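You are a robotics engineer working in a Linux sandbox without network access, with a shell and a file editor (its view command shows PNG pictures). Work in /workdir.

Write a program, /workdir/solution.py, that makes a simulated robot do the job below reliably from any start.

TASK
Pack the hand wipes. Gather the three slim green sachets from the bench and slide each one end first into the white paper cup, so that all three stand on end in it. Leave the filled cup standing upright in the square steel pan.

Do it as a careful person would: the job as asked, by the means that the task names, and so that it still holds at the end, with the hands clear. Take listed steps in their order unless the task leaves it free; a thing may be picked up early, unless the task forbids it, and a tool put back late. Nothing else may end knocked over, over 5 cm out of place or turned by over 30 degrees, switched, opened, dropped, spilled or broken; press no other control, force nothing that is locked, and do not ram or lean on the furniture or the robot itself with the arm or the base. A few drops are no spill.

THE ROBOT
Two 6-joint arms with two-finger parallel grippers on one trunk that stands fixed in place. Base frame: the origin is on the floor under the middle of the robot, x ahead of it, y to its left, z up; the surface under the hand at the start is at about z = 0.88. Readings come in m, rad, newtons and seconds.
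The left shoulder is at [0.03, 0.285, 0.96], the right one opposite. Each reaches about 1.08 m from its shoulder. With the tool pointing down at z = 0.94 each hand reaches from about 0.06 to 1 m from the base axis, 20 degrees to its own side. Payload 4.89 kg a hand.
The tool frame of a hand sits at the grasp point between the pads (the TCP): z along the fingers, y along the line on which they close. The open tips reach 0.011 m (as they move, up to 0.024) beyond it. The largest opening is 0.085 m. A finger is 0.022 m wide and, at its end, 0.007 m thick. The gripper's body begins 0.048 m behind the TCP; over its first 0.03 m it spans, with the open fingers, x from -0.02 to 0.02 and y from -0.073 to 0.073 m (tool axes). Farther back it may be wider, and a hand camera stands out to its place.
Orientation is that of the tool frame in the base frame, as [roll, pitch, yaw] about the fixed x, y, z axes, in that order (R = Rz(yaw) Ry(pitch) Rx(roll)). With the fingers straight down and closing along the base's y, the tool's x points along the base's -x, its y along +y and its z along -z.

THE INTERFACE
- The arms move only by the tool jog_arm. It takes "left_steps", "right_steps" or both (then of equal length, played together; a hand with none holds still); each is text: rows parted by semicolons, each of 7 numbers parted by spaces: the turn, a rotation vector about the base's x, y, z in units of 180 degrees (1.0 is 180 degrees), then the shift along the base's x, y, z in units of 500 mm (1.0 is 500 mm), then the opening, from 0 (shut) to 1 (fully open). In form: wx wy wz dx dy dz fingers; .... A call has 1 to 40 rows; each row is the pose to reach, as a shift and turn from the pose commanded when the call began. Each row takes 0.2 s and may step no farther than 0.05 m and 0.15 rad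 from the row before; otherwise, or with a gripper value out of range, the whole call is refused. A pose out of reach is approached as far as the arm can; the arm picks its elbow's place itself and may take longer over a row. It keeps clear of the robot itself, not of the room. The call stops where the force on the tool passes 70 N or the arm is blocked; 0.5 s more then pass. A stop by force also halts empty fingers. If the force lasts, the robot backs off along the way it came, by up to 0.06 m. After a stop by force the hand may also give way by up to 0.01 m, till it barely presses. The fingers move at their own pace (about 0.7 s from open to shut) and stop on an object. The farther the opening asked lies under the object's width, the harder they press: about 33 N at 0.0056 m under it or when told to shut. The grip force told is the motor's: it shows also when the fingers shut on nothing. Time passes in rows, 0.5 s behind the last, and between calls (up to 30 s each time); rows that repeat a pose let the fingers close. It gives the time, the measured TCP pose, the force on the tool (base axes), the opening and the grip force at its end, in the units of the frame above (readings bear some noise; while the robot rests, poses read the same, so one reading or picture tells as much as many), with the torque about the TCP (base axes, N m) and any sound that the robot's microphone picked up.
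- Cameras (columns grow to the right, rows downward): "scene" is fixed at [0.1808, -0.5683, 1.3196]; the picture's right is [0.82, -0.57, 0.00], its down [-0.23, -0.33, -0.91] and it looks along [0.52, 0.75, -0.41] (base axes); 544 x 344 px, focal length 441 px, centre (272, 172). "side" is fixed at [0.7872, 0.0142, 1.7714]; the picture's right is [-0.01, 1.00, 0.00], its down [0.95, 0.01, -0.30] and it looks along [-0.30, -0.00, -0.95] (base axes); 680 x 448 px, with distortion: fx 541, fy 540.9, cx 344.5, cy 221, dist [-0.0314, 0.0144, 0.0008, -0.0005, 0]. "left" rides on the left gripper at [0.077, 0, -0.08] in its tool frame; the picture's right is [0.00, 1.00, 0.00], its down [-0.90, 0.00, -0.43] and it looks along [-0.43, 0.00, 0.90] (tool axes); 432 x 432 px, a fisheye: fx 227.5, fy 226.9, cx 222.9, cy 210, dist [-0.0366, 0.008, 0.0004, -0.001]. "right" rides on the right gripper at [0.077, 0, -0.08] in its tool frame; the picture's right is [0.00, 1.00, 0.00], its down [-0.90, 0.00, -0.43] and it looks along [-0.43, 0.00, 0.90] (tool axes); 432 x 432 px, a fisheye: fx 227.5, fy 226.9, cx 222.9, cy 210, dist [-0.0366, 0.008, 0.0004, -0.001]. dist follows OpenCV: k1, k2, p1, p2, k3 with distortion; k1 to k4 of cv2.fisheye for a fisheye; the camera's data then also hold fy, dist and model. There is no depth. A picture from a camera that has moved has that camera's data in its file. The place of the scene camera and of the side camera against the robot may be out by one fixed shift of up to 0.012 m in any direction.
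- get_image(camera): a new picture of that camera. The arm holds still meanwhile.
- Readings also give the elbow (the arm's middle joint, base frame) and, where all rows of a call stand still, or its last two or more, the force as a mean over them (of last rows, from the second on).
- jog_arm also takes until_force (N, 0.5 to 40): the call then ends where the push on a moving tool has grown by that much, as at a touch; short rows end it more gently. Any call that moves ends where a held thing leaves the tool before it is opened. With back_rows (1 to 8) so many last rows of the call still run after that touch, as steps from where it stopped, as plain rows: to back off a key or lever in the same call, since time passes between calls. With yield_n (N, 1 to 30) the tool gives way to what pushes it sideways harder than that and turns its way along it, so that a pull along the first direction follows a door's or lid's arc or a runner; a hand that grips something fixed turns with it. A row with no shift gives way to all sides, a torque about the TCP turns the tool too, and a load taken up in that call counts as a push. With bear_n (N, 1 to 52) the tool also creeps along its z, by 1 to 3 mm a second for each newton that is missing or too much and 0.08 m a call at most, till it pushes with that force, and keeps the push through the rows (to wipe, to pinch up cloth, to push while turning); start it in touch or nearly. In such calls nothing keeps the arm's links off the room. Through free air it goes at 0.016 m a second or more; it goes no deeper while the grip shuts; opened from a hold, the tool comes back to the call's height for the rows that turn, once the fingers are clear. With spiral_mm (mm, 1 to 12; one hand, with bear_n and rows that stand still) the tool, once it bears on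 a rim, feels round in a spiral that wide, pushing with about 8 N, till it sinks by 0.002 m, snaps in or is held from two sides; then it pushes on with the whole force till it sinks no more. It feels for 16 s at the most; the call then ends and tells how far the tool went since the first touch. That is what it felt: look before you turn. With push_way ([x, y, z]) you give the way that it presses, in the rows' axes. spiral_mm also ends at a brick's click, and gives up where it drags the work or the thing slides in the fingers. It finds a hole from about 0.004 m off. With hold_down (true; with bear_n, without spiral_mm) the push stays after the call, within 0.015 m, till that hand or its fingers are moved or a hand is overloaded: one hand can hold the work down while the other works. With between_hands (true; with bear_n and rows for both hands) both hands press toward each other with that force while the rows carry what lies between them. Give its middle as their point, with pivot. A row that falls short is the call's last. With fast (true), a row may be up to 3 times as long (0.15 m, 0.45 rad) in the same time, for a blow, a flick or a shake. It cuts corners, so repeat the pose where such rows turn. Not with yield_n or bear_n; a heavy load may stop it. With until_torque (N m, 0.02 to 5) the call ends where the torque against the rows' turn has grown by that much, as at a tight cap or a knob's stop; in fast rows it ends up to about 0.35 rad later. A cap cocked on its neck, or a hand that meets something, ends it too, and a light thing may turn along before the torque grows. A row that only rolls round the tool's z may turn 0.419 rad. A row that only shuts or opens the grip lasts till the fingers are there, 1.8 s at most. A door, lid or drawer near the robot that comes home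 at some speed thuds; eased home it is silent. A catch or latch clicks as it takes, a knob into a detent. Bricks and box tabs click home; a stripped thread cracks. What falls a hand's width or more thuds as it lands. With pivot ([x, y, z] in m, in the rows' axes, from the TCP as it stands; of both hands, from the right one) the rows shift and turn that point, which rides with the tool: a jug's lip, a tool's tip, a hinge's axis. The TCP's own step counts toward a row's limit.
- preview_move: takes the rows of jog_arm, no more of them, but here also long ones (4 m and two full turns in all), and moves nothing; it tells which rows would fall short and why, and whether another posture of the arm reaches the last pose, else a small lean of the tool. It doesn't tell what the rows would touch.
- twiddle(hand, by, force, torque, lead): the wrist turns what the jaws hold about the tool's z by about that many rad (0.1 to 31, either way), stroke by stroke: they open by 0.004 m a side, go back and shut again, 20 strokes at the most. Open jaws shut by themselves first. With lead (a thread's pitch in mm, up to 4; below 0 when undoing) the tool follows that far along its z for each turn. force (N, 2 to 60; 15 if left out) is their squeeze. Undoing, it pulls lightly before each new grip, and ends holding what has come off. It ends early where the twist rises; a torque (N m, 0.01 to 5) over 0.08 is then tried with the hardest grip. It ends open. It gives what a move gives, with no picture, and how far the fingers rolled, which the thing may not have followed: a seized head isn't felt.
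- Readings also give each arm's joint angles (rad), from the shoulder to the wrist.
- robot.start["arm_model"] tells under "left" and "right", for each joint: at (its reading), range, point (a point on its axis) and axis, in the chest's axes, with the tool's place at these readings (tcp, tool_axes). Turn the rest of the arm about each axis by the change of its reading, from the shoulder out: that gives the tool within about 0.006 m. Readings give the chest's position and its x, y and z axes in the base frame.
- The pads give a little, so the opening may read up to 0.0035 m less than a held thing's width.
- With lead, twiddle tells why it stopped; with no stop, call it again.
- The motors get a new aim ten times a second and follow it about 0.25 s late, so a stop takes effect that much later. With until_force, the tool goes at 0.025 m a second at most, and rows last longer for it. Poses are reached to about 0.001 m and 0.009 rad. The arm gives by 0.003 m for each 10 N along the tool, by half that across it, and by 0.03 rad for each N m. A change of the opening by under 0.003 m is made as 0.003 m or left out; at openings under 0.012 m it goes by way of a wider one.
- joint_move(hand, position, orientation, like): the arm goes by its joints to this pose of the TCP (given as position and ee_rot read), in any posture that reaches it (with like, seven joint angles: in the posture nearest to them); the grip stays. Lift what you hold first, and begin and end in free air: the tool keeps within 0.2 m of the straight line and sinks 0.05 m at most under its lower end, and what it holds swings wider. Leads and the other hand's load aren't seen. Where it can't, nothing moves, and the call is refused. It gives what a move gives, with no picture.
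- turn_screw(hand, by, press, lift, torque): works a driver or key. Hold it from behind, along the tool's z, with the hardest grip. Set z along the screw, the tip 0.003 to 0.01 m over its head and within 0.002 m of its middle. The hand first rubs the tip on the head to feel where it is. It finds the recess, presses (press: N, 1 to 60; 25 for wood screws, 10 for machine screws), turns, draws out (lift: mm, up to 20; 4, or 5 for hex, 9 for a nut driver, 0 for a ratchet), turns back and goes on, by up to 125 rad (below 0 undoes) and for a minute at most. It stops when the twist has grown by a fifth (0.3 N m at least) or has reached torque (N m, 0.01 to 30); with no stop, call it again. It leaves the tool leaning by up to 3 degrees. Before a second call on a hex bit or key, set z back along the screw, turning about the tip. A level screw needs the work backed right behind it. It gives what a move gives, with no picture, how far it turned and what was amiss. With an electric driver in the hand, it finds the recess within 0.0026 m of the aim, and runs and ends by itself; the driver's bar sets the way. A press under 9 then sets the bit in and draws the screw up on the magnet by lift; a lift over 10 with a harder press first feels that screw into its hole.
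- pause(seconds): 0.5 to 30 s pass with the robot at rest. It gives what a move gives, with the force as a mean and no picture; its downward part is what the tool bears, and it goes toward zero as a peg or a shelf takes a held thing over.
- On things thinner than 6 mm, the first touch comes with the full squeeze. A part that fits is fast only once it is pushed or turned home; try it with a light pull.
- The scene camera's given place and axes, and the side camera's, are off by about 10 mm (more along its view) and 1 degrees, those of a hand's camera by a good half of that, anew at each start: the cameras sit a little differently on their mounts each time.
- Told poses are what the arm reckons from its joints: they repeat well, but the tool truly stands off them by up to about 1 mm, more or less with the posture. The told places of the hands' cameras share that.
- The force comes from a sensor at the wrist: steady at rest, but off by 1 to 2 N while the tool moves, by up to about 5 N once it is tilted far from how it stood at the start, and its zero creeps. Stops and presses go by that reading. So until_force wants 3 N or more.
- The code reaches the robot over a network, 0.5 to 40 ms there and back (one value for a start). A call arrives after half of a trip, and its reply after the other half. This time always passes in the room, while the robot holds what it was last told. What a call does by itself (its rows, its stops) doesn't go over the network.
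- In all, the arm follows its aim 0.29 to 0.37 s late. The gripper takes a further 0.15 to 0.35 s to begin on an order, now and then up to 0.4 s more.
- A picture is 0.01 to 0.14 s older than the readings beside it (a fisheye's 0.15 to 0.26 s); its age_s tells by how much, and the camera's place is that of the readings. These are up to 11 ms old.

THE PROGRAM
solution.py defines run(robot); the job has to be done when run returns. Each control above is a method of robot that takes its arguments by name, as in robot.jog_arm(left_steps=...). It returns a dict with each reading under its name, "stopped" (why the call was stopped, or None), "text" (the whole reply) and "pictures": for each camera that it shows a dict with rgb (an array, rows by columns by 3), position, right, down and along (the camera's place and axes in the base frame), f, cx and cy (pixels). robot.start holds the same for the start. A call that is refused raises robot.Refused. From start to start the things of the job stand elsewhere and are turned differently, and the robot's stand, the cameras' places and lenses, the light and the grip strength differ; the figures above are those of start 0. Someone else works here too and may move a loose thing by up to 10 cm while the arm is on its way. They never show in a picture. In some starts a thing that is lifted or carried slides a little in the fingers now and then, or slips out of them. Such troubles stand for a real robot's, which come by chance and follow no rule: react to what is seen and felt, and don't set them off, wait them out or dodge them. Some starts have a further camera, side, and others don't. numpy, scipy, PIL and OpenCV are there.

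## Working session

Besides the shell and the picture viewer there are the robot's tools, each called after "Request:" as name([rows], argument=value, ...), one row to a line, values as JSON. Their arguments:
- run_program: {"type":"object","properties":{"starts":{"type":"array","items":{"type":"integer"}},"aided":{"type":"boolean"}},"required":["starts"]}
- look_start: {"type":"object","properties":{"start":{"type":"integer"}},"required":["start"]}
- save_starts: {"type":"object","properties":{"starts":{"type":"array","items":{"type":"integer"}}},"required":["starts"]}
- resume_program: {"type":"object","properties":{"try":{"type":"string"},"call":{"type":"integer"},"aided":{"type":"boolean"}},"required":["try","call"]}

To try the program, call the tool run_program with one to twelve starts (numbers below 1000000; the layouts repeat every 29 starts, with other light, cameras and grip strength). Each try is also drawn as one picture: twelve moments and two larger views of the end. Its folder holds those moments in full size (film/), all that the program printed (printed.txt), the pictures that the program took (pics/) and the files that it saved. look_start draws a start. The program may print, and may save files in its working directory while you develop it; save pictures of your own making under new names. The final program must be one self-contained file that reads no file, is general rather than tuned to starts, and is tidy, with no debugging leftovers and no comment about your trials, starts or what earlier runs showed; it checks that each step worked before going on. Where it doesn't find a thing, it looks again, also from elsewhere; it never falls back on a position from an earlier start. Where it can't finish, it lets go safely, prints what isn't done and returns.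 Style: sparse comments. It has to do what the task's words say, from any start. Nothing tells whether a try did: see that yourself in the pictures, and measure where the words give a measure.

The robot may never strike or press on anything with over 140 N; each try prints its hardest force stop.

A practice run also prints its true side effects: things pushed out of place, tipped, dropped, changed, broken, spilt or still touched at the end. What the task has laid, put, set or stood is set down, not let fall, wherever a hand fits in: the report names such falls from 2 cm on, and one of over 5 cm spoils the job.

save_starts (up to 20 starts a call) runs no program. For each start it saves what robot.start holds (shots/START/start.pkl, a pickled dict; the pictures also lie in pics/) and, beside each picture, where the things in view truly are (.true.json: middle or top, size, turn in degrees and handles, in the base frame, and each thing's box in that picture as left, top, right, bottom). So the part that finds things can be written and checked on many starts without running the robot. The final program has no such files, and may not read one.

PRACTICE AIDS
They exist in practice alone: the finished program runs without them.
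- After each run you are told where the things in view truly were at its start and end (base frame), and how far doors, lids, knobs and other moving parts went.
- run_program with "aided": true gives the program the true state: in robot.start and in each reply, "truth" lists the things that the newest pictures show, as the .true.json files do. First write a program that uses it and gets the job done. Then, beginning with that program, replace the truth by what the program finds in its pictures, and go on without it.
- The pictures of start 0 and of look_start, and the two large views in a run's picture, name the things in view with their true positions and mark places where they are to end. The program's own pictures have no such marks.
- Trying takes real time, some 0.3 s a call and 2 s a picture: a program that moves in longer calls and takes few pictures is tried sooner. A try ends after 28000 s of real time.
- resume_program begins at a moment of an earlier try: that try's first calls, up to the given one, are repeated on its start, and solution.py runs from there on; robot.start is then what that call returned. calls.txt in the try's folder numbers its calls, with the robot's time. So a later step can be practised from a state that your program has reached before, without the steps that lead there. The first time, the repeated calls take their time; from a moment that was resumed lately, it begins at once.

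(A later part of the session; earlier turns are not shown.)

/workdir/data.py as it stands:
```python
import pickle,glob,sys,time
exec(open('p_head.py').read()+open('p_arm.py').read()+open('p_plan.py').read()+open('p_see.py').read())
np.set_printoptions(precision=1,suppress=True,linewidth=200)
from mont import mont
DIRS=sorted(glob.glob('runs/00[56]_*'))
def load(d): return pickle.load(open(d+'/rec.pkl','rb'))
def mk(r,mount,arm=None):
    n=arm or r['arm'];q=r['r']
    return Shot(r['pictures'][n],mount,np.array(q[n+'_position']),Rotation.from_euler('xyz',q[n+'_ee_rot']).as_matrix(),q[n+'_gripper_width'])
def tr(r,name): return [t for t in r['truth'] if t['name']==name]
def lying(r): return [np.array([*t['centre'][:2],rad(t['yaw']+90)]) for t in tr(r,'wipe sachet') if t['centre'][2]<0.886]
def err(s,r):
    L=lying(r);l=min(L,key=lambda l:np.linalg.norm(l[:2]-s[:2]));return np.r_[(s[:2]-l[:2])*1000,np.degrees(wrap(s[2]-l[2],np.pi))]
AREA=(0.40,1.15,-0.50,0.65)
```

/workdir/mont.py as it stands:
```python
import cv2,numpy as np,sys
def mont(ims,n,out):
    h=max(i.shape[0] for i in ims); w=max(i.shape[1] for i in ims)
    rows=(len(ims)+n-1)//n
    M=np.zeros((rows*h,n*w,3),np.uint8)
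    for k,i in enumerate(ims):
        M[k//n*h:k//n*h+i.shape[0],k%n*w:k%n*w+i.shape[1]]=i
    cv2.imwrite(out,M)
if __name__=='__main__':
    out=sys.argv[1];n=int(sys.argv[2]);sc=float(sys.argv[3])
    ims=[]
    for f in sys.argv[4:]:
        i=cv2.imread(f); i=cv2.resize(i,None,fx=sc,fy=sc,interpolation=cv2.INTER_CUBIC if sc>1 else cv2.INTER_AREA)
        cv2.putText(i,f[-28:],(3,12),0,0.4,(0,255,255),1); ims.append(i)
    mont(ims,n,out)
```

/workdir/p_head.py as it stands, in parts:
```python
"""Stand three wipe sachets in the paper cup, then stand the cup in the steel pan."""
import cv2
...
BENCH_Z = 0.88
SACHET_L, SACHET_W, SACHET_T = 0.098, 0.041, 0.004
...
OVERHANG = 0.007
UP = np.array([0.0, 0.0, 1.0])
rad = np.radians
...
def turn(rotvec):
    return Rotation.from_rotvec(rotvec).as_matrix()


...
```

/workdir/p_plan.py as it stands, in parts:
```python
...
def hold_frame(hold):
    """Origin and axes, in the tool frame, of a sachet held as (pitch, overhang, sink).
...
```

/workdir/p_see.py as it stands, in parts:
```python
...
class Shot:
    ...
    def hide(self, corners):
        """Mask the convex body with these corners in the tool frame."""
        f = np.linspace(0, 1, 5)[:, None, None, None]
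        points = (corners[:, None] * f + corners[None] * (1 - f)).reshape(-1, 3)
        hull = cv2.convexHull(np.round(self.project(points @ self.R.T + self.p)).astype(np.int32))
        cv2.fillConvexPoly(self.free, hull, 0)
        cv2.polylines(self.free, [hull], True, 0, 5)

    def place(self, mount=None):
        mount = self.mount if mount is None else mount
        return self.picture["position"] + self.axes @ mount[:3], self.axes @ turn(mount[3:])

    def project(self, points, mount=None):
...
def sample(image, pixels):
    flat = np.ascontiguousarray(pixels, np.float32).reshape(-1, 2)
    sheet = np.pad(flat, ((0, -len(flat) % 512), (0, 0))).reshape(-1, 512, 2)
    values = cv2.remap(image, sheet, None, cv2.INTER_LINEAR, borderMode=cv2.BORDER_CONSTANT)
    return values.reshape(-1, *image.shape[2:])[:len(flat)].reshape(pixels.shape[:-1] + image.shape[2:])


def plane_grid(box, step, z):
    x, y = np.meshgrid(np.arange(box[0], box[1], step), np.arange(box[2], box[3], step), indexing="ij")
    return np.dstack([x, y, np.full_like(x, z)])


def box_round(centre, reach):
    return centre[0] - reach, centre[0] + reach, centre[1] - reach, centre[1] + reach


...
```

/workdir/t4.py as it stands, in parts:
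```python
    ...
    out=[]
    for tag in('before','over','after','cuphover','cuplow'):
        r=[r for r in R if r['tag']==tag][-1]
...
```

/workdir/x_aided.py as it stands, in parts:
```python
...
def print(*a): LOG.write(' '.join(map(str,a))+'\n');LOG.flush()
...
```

View /workdir/v/a.png

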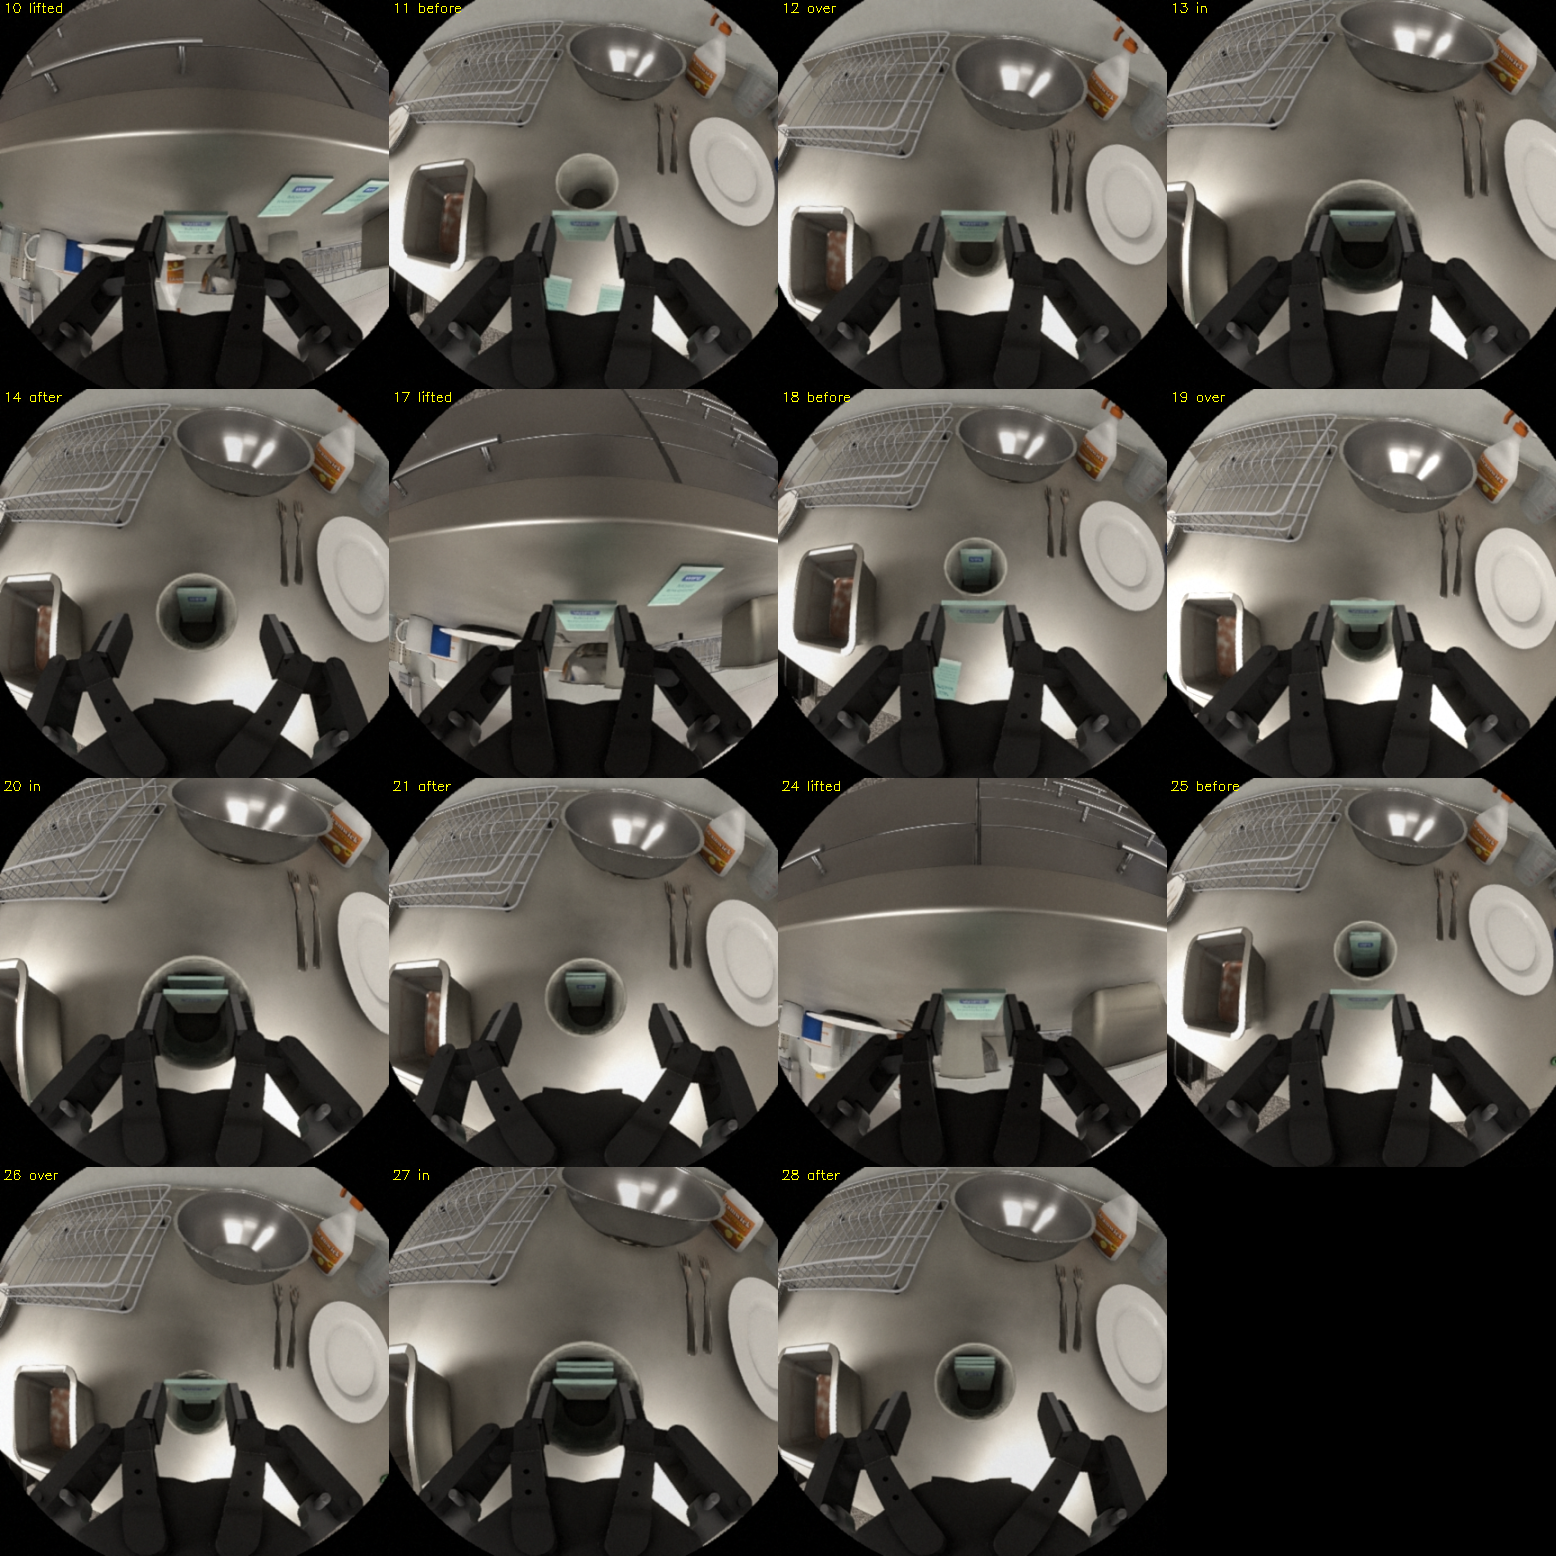

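```bash
cd /workdir && cat > p_see2.py <<'EOF'


def sachet_corners(hold):
    origin, axes = hold_frame(hold)
    return origin + np.array([(u, v * SACHET_W / 2, w) for u in (0, SACHET_L) for v in (1, -1) for w in (0, SACHET_T)]) @ axes.T


def fit_hold(shot, hold):
    """How the sachet sits in the fingers, near an expected hold, and the green share of that outline."""
    zoom = 3
    centre = np.round(shot.project(shot.p + 0.02 * shot.R[:, 2])).astype(int)
    corner = np.maximum(centre - (60, 110), 0)

    def crop(image):
        return cv2.resize(image[corner[1]:corner[1] + 220, corner[0]:corner[0] + 120], None, fx=zoom, fy=zoom)

    free = crop(shot.free)
    lit = crop(np.clip((shot.tint - 0.02) / 0.1, 0, 1) * (shot.light > np.log(60)))
    sums = np.cumsum(np.dstack([(lit - 0.5) * free, free]), axis=1)
    rows = np.arange(len(free))

    def overlap(trial):
        pixels = (shot.project(sachet_corners(trial) @ shot.R.T + shot.p) - corner + 0.5) * zoom - 0.5
        a = cv2.convexHull(pixels.astype(np.float32))[:, 0]
        b = np.roll(a, 1, axis=0)
        f = (rows[:, None] - a[:, 1]) / (b[:, 1] - a[:, 1] + 1e-6)
        cuts = np.where((f >= 0) & (f <= 1), a[:, 0] + f * (b[:, 0] - a[:, 0]), np.nan)
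        inside = ~np.isnan(cuts).all(1)
        left, right = (np.clip(np.round(end(cuts[inside], axis=1)), 0, free.shape[1] - 1).astype(int)
                       for end in (np.nanmin, np.nanmax))
        return (sums[rows[inside], right] - sums[rows[inside], left]).sum(0) / zoom ** 2

    def score(trial):
        return overlap(trial)[0] - np.sum(((trial - hold) / (0.04, 0.001, 0.0007)) ** 2)

    best = np.array(hold, float)
    for spans, counts in (((0.6, 0.009, 0.003), (25, 7, 3)), ((0.05, 0.003, 0.002), (9, 5, 5))):
        steps = np.meshgrid(*(np.linspace(-s, s, n) for s, n in zip(spans, counts)))
        best = max(best + np.stack(steps, axis=-1).reshape(-1, 3), key=score)
    green, area = overlap(best)
    return best, 0.5 + green / max(area, 150)


def find_clutter(shots, box):
    """Points over the bench that lie on an edge in every picture that shows them."""
    grid = np.stack([plane_grid(box, 0.005, z) for z in BENCH_Z + np.arange(0.015, 0.2, 0.007)])
    plain, seen = 0, 0
    for shot in shots:
        edges = (np.linalg.norm(shot.slope[0], axis=2) > 0.035).astype(np.float32)
        pixels = shot.project(grid)
        free = sample(shot.free, pixels) > 0.99
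        plain = plain + free * (sample(cv2.dilate(edges, np.ones((2, 2))), pixels) < 0.3)
        seen = seen + free
    return grid[(plain == 0) & (seen >= 4)]
EOF
cat > t5.py <<'EOF'
exec(open('data.py').read());exec(open('p_see2.py').read())
M=pickle.load(open('mounts.pkl','rb'))
ims=[]
for d in DIRS:
    R=load(d);mount=M[d].copy();out=[]
    log=open(d+'/log.txt').read() if glob.glob(d+'/log.txt') else ''
    for r in R:
        if r['tag'] in('before',) and r['arm']=='left' and r['r']['left_gripper_width']>0.038:
            v=mk(r,mount);t0=time.time()
            # nominal pitch from the tool's lean
            h,q=fit_hold(v,np.array([rad(40),OVERHANG,0]))
            o,ax=hold_frame(h);c=v.R@(o+ax@[SACHET_L/2,0,SACHET_T/2])+v.p;al=v.R@ax[:,0]
            t=max(tr(r,'wipe sachet'),key=lambda t:t['centre'][2])
            out.append('[%.0f %.1f %.1f q%.2f e%s lean %.0f/%d]'%(np.degrees(h[0]),h[1]*1e3,h[2]*1e3,q,np.round((c-t['centre'])*1e3).astype(int),np.degrees(np.arccos(-al[2])),t['tilt']))
            im=r['pictures']['left']['rgb'][...,::-1].copy();im=cv2.resize(im,None,fx=2,fy=2,interpolation=cv2.INTER_CUBIC)
            px=v.project(sachet_corners(h)@v.R.T+v.p)*2+0.5
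            cv2.polylines(im,[cv2.convexHull(np.round(px).astype(np.int32))],True,(0,0,255),1);ims.append(im[400:600,330:560])
    print(d[9:],*out,'%.2f'%(time.time()-t0))
mont(ims,7,'v/a.png')
EOF
python3 t5.py
```

```text
start0 [41 4.0 -1.0 q0.94 e[ 0  0 -3] lean 4/5] [41 5.5 -1.0 q0.92 e[ 0  0 -2] lean 5/6] [41 2.5 -1.0 q0.91 e[-1  0 -5] lean 7/7] 0.16
start2 [41 5.5 0.0 q0.87 e[1 0 1] lean 3/4] [41 7.0 0.0 q0.85 e[2 0 3] lean 5/6] [41 7.0 0.0 q0.85 e[2 0 3] lean 6/7] 0.16
start1 [41 4.0 -1.0 q0.91 e[ 0 -2 -3] lean 4/4] [41 5.5 -1.0 q0.90 e[-1 -2 -2] lean 6/6] [41 7.0 -2.0 q0.89 e[-2 -2  0] lean 7/9] 0.17
start10 [44 5.5 1.0 q0.90 e[2 0 0] lean 0/2] [41 7.0 0.0 q0.89 e[2 0 1] lean 5/7] [47 7.0 0.0 q0.85 e[2 1 1] lean 2/4] 0.16
start12 [41 2.5 -1.0 q0.92 e[-1  0 -5] lean 4/5] [48 7.0 -2.0 q0.80 e[-1  0  0] lean 1/0] [41 7.0 -2.0 q0.86 e[-1  0  0] lean 8/9] 0.14
start15 [41 7.0 0.0 q0.89 e[2 0 0] lean 3/5] [41 7.0 0.0 q0.88 e[2 0 0] lean 5/7] [41 7.0 0.0 q0.86 e[1 0 0] lean 8/9] 0.16
start17 [41 7.0 1.0 q0.93 e[ 2 -1  1] lean 3/5] [44 7.0 1.0 q0.89 e[2 0 0] lean 3/5] [46 7.0 1.0 q0.85 e[2 0 4] lean 3/6] 0.16
start19 [41 5.5 -1.0 q0.87 e[ 0  0 -1] lean 3/4] [44 4.0 -1.0 q0.81 e[ 0  0 -3] lean 5/7] 0.16
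start21 [41 7.0 0.0 q0.92 e[1 1 2] lean 3/4] [41 5.5 1.0 q0.91 e[2 1 0] lean 5/7] [42 8.5 0.0 q0.90 e[2 1 3] lean 7/9] 0.16
start25 [41 7.0 1.0 q0.92 e[3 2 2] lean 3/5] [41 7.0 1.0 q0.91 e[3 3 1] lean 5/7] [41 7.0 1.0 q0.91 e[3 2 1] lean 7/9] 0.16
start3 [44 5.5 0.0 q0.83 e[ 2  0 -1] lean 1/2] [44 5.5 0.0 q0.78 e[ 1  0 -2] lean 3/4] [46 5.5 0.0 q0.71 e[ 1  1 -2] lean 3/5] 0.16
start4 [41 5.5 -1.0 q0.92 e[0 0 0] lean 3/4] [46 4.0 -1.0 q0.83 e[ 1  0 -1] lean 0/2] [48 4.0 -1.0 q0.76 e[ 0  0 -2] lean 1/3] 0.17
start5 [41 7.0 -2.0 q0.89 e[-1 -1  1] lean 3/4] [41 7.0 -2.0 q0.89 e[-1  0  0] lean 6/7] [41 7.0 -2.0 q0.86 e[-1 -1  1] lean 8/9] 0.16
start7 [41 4.0 -1.0 q0.94 e[ 0 -1 -3] lean 3/4] [41 5.5 -1.0 q0.89 e[ 0  0 -3] lean 5/6] [41 5.5 -1.0 q0.91 e[-1  0 -2] lean 7/9] 0.16
```

View /workdir/v/a.png

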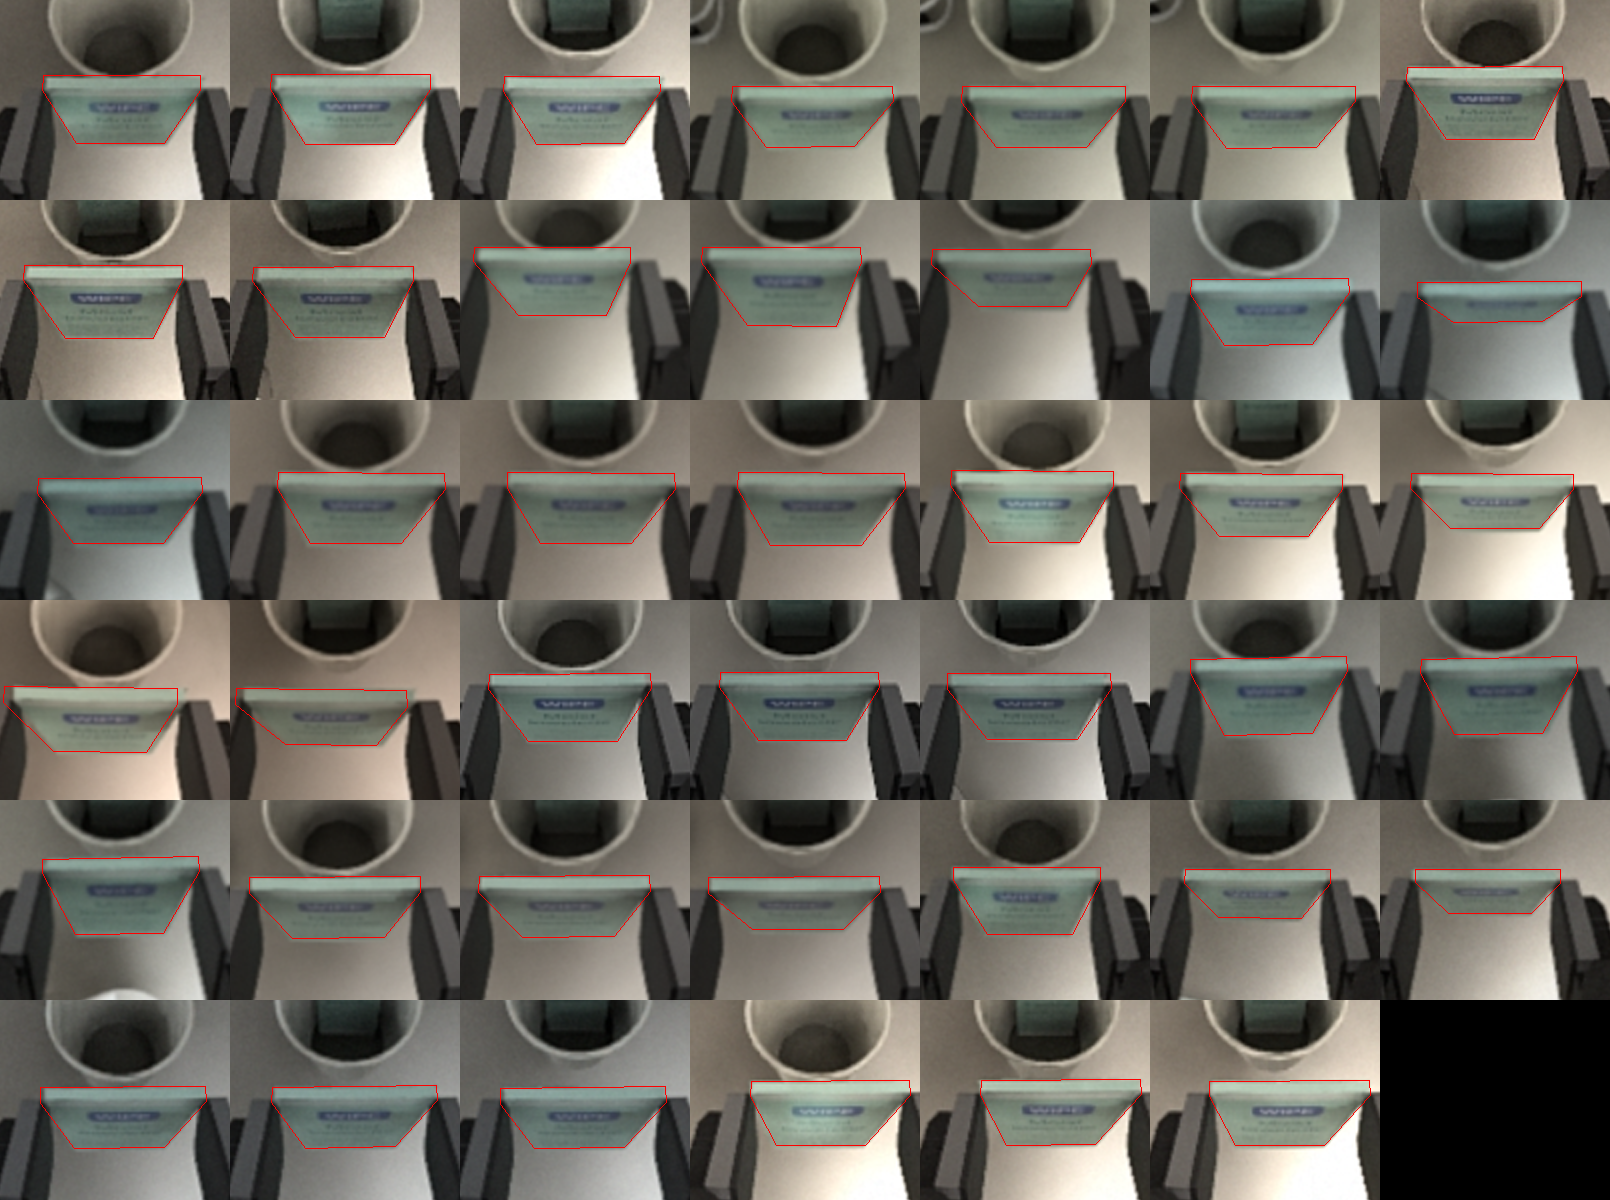

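```bash
cd /workdir && cat > t6.py <<'EOF'
exec(open('data.py').read());exec(open('p_see2.py').read())
M=pickle.load(open('mounts.pkl','rb'))
ims=[]
BOX=(0.5,1.25,-0.45,0.65)
for d in DIRS[:12]:
    R=load(d);mount=M[d].copy()
    V=[mk(r,mount) for r in R[1:7]];t0=time.time()
    P=find_clutter(V,BOX);print(d,len(P),'%.1f'%(time.time()-t0))
    im=np.full((375,550,3),255,np.uint8)
    px=lambda p:(int((BOX[3]-p[1])*500),int((BOX[1]-p[0])*500))
    for p in P[np.argsort(P[:,2])]:
        c=cv2.applyColorMap(np.uint8([[np.clip((p[2]-0.88)/0.2*255,0,255)]]),cv2.COLORMAP_JET)[0,0].tolist();cv2.circle(im,px(p),1,c,-1)
    for t in R[0]['truth']:
        if 'size' not in t or 'centre' not in t: continue
        a=turn(UP*rad(t.get('yaw',0)));s=np.array(t['size'])/2
        if t['name']=='wipe sachet': s=np.array([0.02,0.049,0])
        q=[px(np.array(t['centre'])+a@(s*k)) for k in((1,1,0),(1,-1,0),(-1,-1,0),(-1,1,0))]
        cv2.polylines(im,[np.array(q)],True,(0,0,0),1)
    cv2.putText(im,d[9:],(3,370),0,0.5,(0,0,0),1);cv2.rectangle(im,(0,0),(549,374),(128,128,128));ims.append(im)
mont(ims,3,'v/a.png')
EOF
python3 t6.py
```

```text
Still running in the background as job /tmp/bash_jobs.1000/3ef9b35888d6 (pid 2088).
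```

View /workdir/v/a.png

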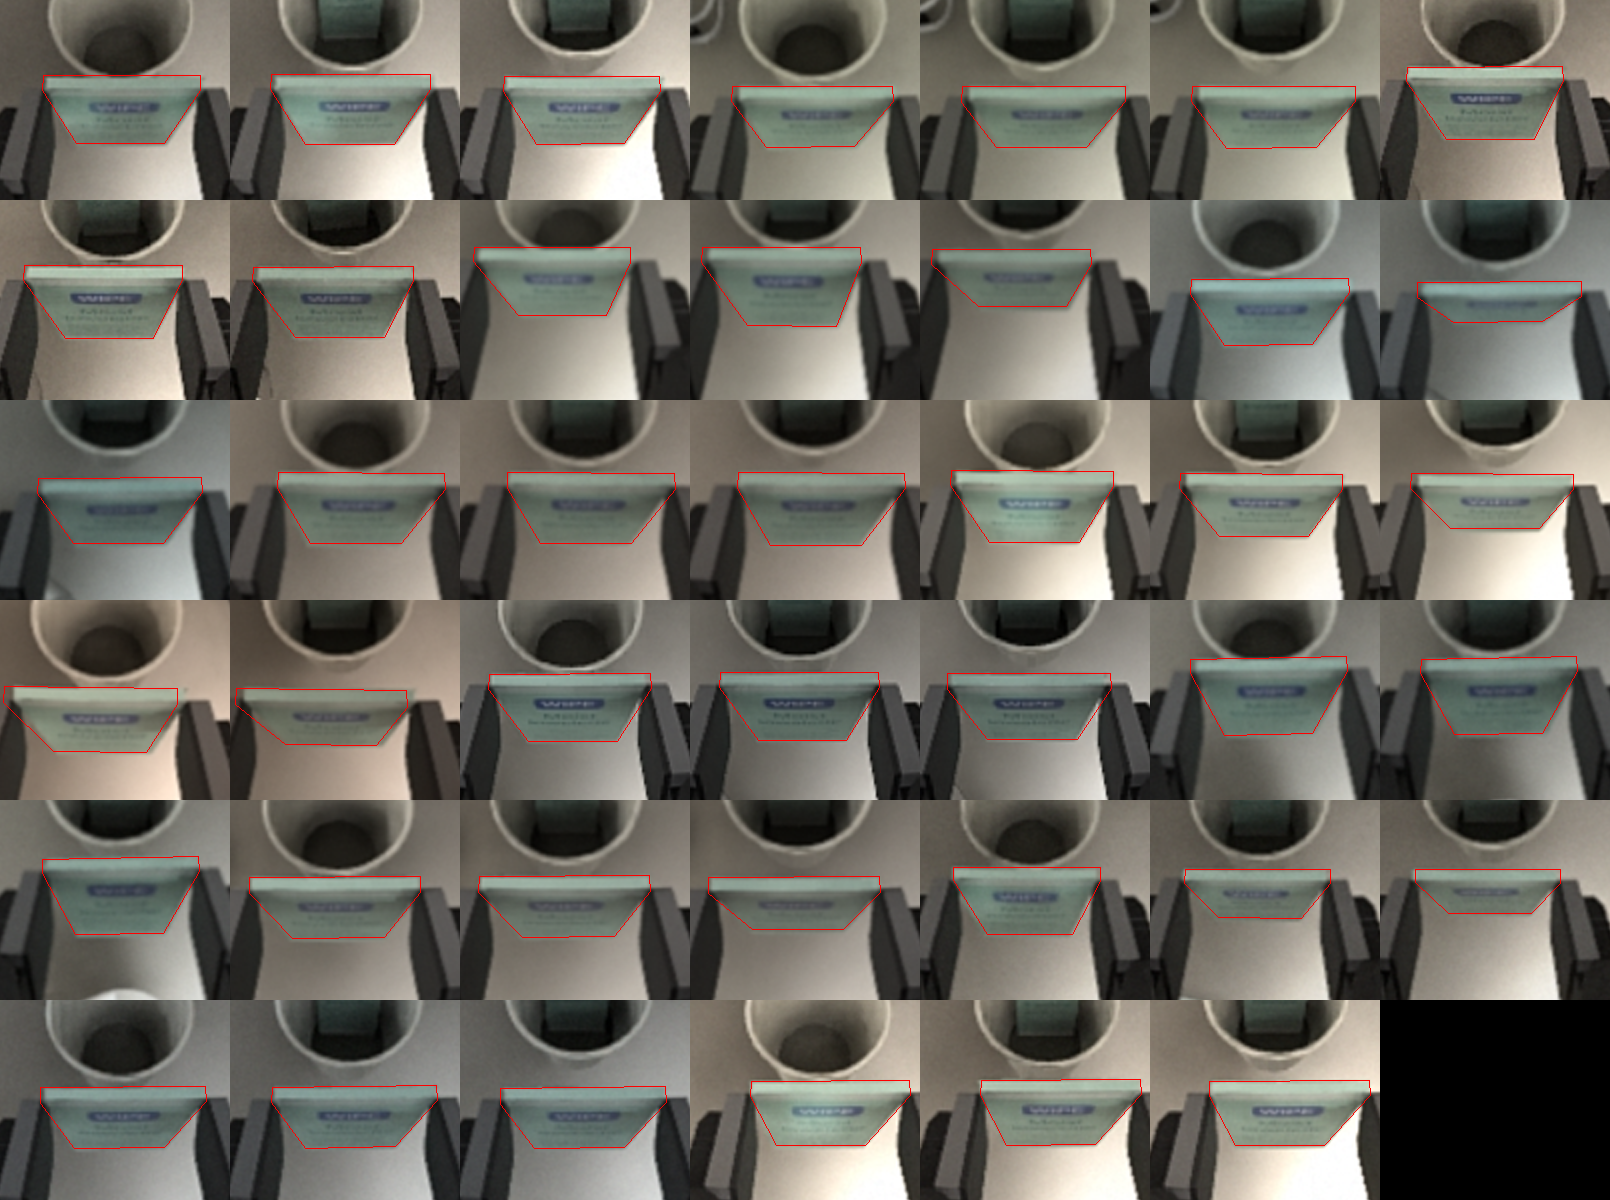

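```bash
cd /workdir && J=/tmp/bash_jobs.1000/3ef9b35888d6; cat $J/stdout $J/stderr; ps aux | grep t6.py | head -3; kill -- -$(cat $J/pid); nproc; free -g | head -2
```

```text
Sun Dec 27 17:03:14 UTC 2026
runs/005_start0 40881 0.4
runs/005_start2 31103 0.4
runs/006_start1 38329 0.3
runs/006_start10 25592 0.4
runs/006_start12 34684 0.4
runs/006_start15 30108 0.4
runs/006_start17 36953 0.4
runs/006_start19 36332 0.3
runs/006_start21 37317 0.3
runs/006_start25 30420 0.4
runs/006_start3 30652 0.4
runs/006_start4 36547 0.3
agent     2119  0.0  0.0   4320  2664 ?        S    17:17   0:00 grep t6.py
2
               total        used        free      shared  buff/cache   available
Mem:               3           0           3           0           0           3bash: kill: (-2088) - No such process
```

View /workdir/v/a.png

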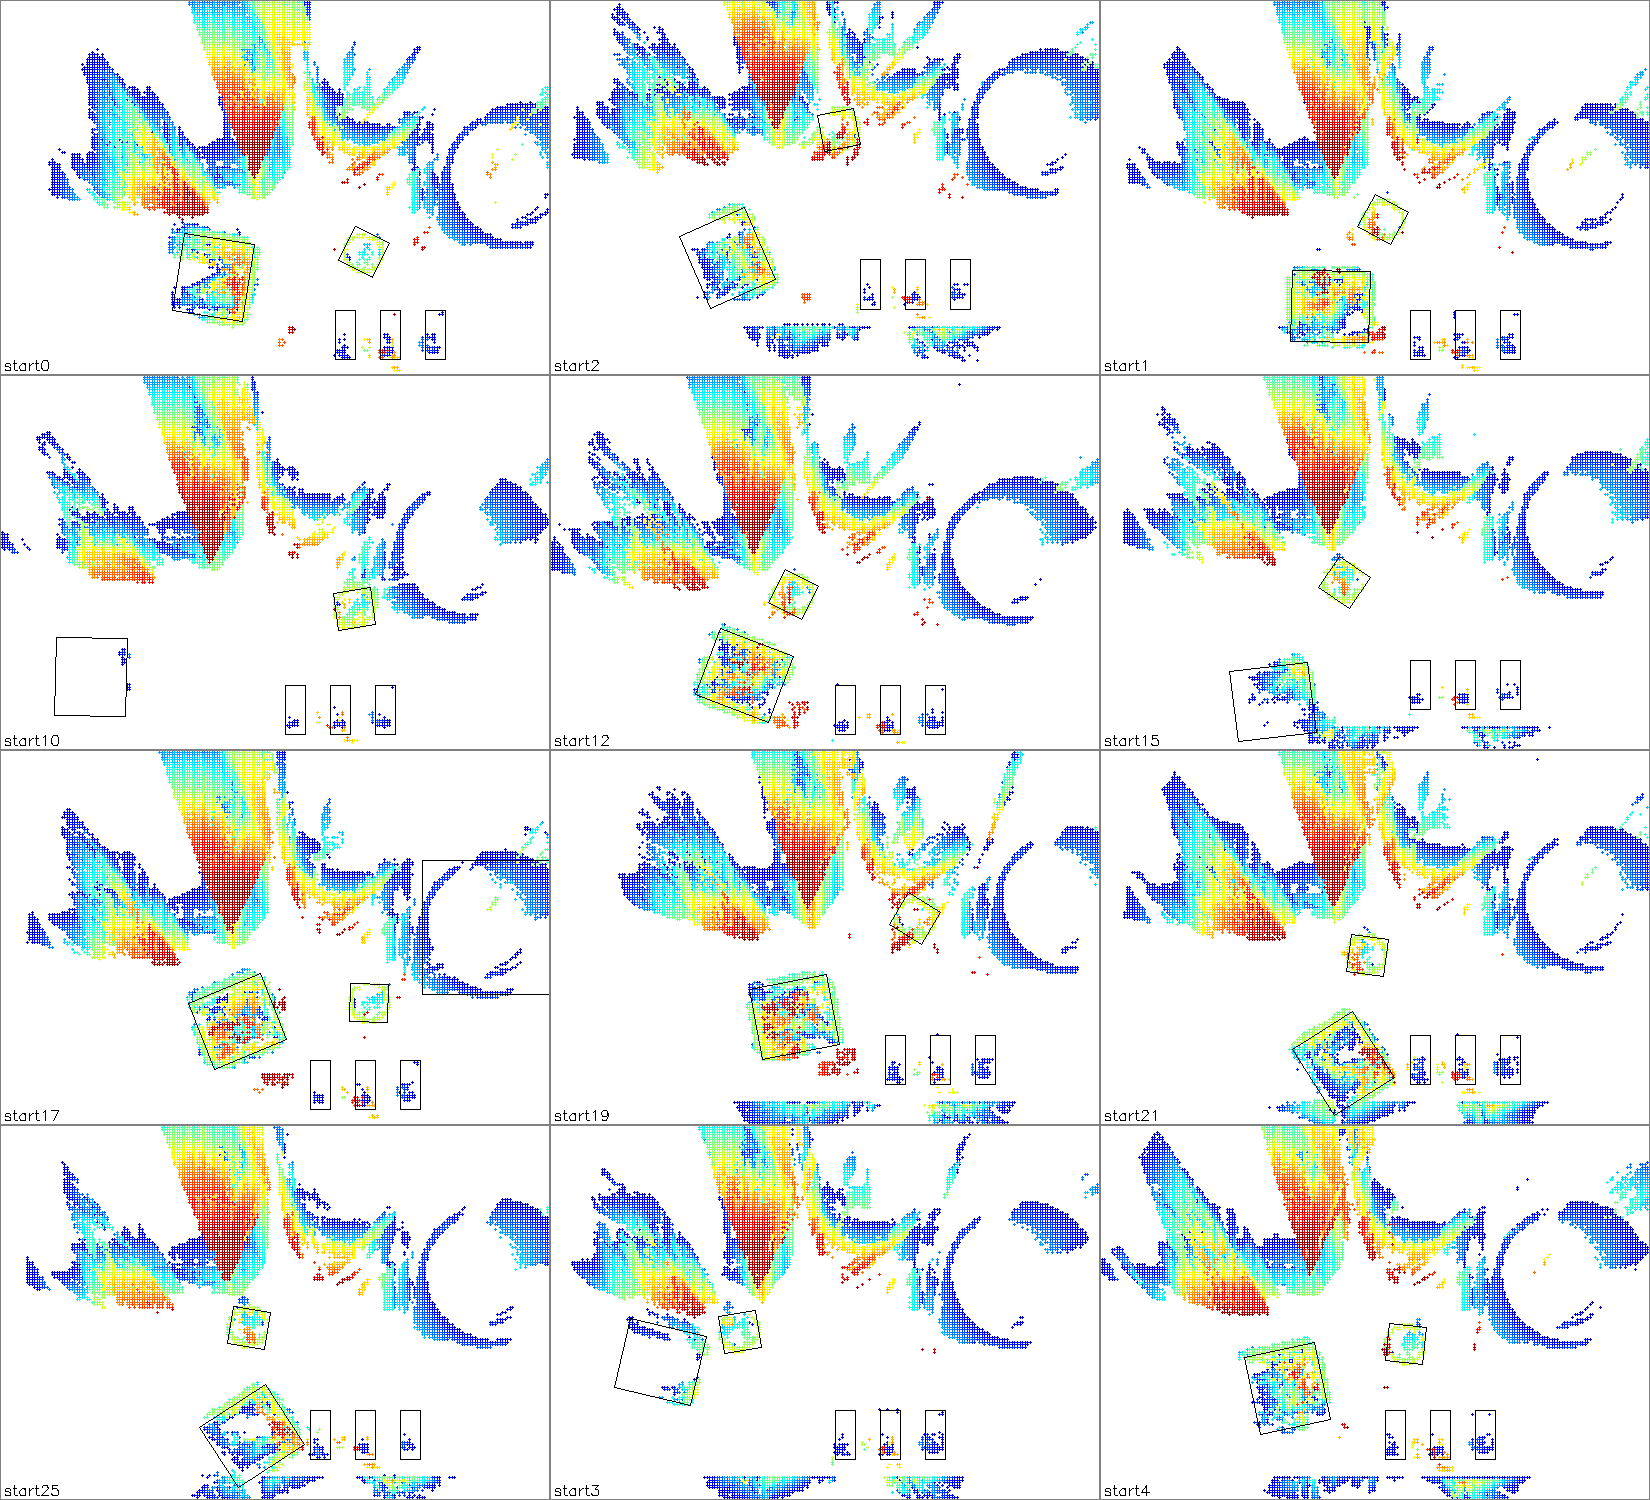

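```bash
cd /workdir && python3 - <<'EOF'
s=open('p_see2.py').read()
i=s.index('def find_clutter')
s=s[:i]+'''def find_clutter(shots, box):
    """Points over the bench that lie on an edge in every picture that shows them."""
    points = np.vstack([plane_grid(box, 0.005, z).reshape(-1, 3) for z in BENCH_Z + np.arange(0.015, 0.2, 0.005)])
    seen = np.zeros(len(points))
    for shot in shots:
        smooth = (np.linalg.norm(shot.slope[0], axis=2) < 0.035).astype(np.uint8)
        pixels, distance = shot.project(points), np.linalg.norm(points - shot.place()[0], axis=1)
        free = sample(shot.free, pixels) > 0.99
        keep = ~free | (sample(cv2.distanceTransform(smooth, cv2.DIST_L2, 3), pixels) < 0.5 / distance - 0.5)
        points, seen = points[keep], (seen + free)[keep]
    return points[seen >= 4]
'''
open('p_see2.py','w').write(s)
EOF
cat > t6.py <<'EOF'
exec(open('data.py').read());exec(open('p_see2.py').read())
M=pickle.load(open('mounts.pkl','rb'))
ims=[]
LUT=cv2.applyColorMap(np.arange(256,dtype=np.uint8)[None],cv2.COLORMAP_JET)[0]
for d in ['runs/005_start2','runs/006_start3','runs/006_start12','runs/006_start15','runs/006_start19','runs/006_start25']:
    R=load(d);mount=M[d].copy();cup=np.array(tr(R[0],'paper cup')[0]['centre'][:2]);BOX=box_round(cup,0.2)
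    V=[mk(r,mount) for r in R[1:7]];t0=time.time()
    for r in R:
        if r['tag'] in('before','over','after','cuphover') and r['arm']=='left':
            v=mk(r,mount)
            if r['tag'] in('before','over'): v.hide(sachet_corners((rad(40),OVERHANG,0)))
            V.append(v)
    P=find_clutter(V,BOX);print(d,len(P),'%.1f'%(time.time()-t0))
    P=P[P[:,2]>0.95]
    im=np.full((400,400,3),255,np.uint8)
    px=lambda p:(int((BOX[3]-p[1])*1000),int((BOX[1]-p[0])*1000))
    for p in P[np.argsort(P[:,2])]: cv2.circle(im,px(p),2,LUT[int(np.clip((p[2]-0.95)/0.13*255,0,255))].tolist(),-1)
    cv2.circle(im,px(cup),40,(0,0,0));cv2.circle(im,px(cup),75,(128,128,128))
    cv2.putText(im,d[9:],(3,390),0,0.5,(0,0,0),1);cv2.rectangle(im,(0,0),(399,399),(128,128,128));ims.append(im)
    r=[r for r in R if r['tag']=='after'][-1];ims.append(cv2.resize(r['pictures'][r['arm']]['rgb'][...,::-1],(400,400)))
mont(ims,4,'v/a.png')
EOF
timeout 200 python3 t6.py
```

```text
runs/005_start2 5007 0.7
runs/006_start3 10073 0.6
runs/006_start12 6631 0.6
runs/006_start15 5642 0.6
runs/006_start19 3644 0.4
runs/006_start25 5621 0.6
```

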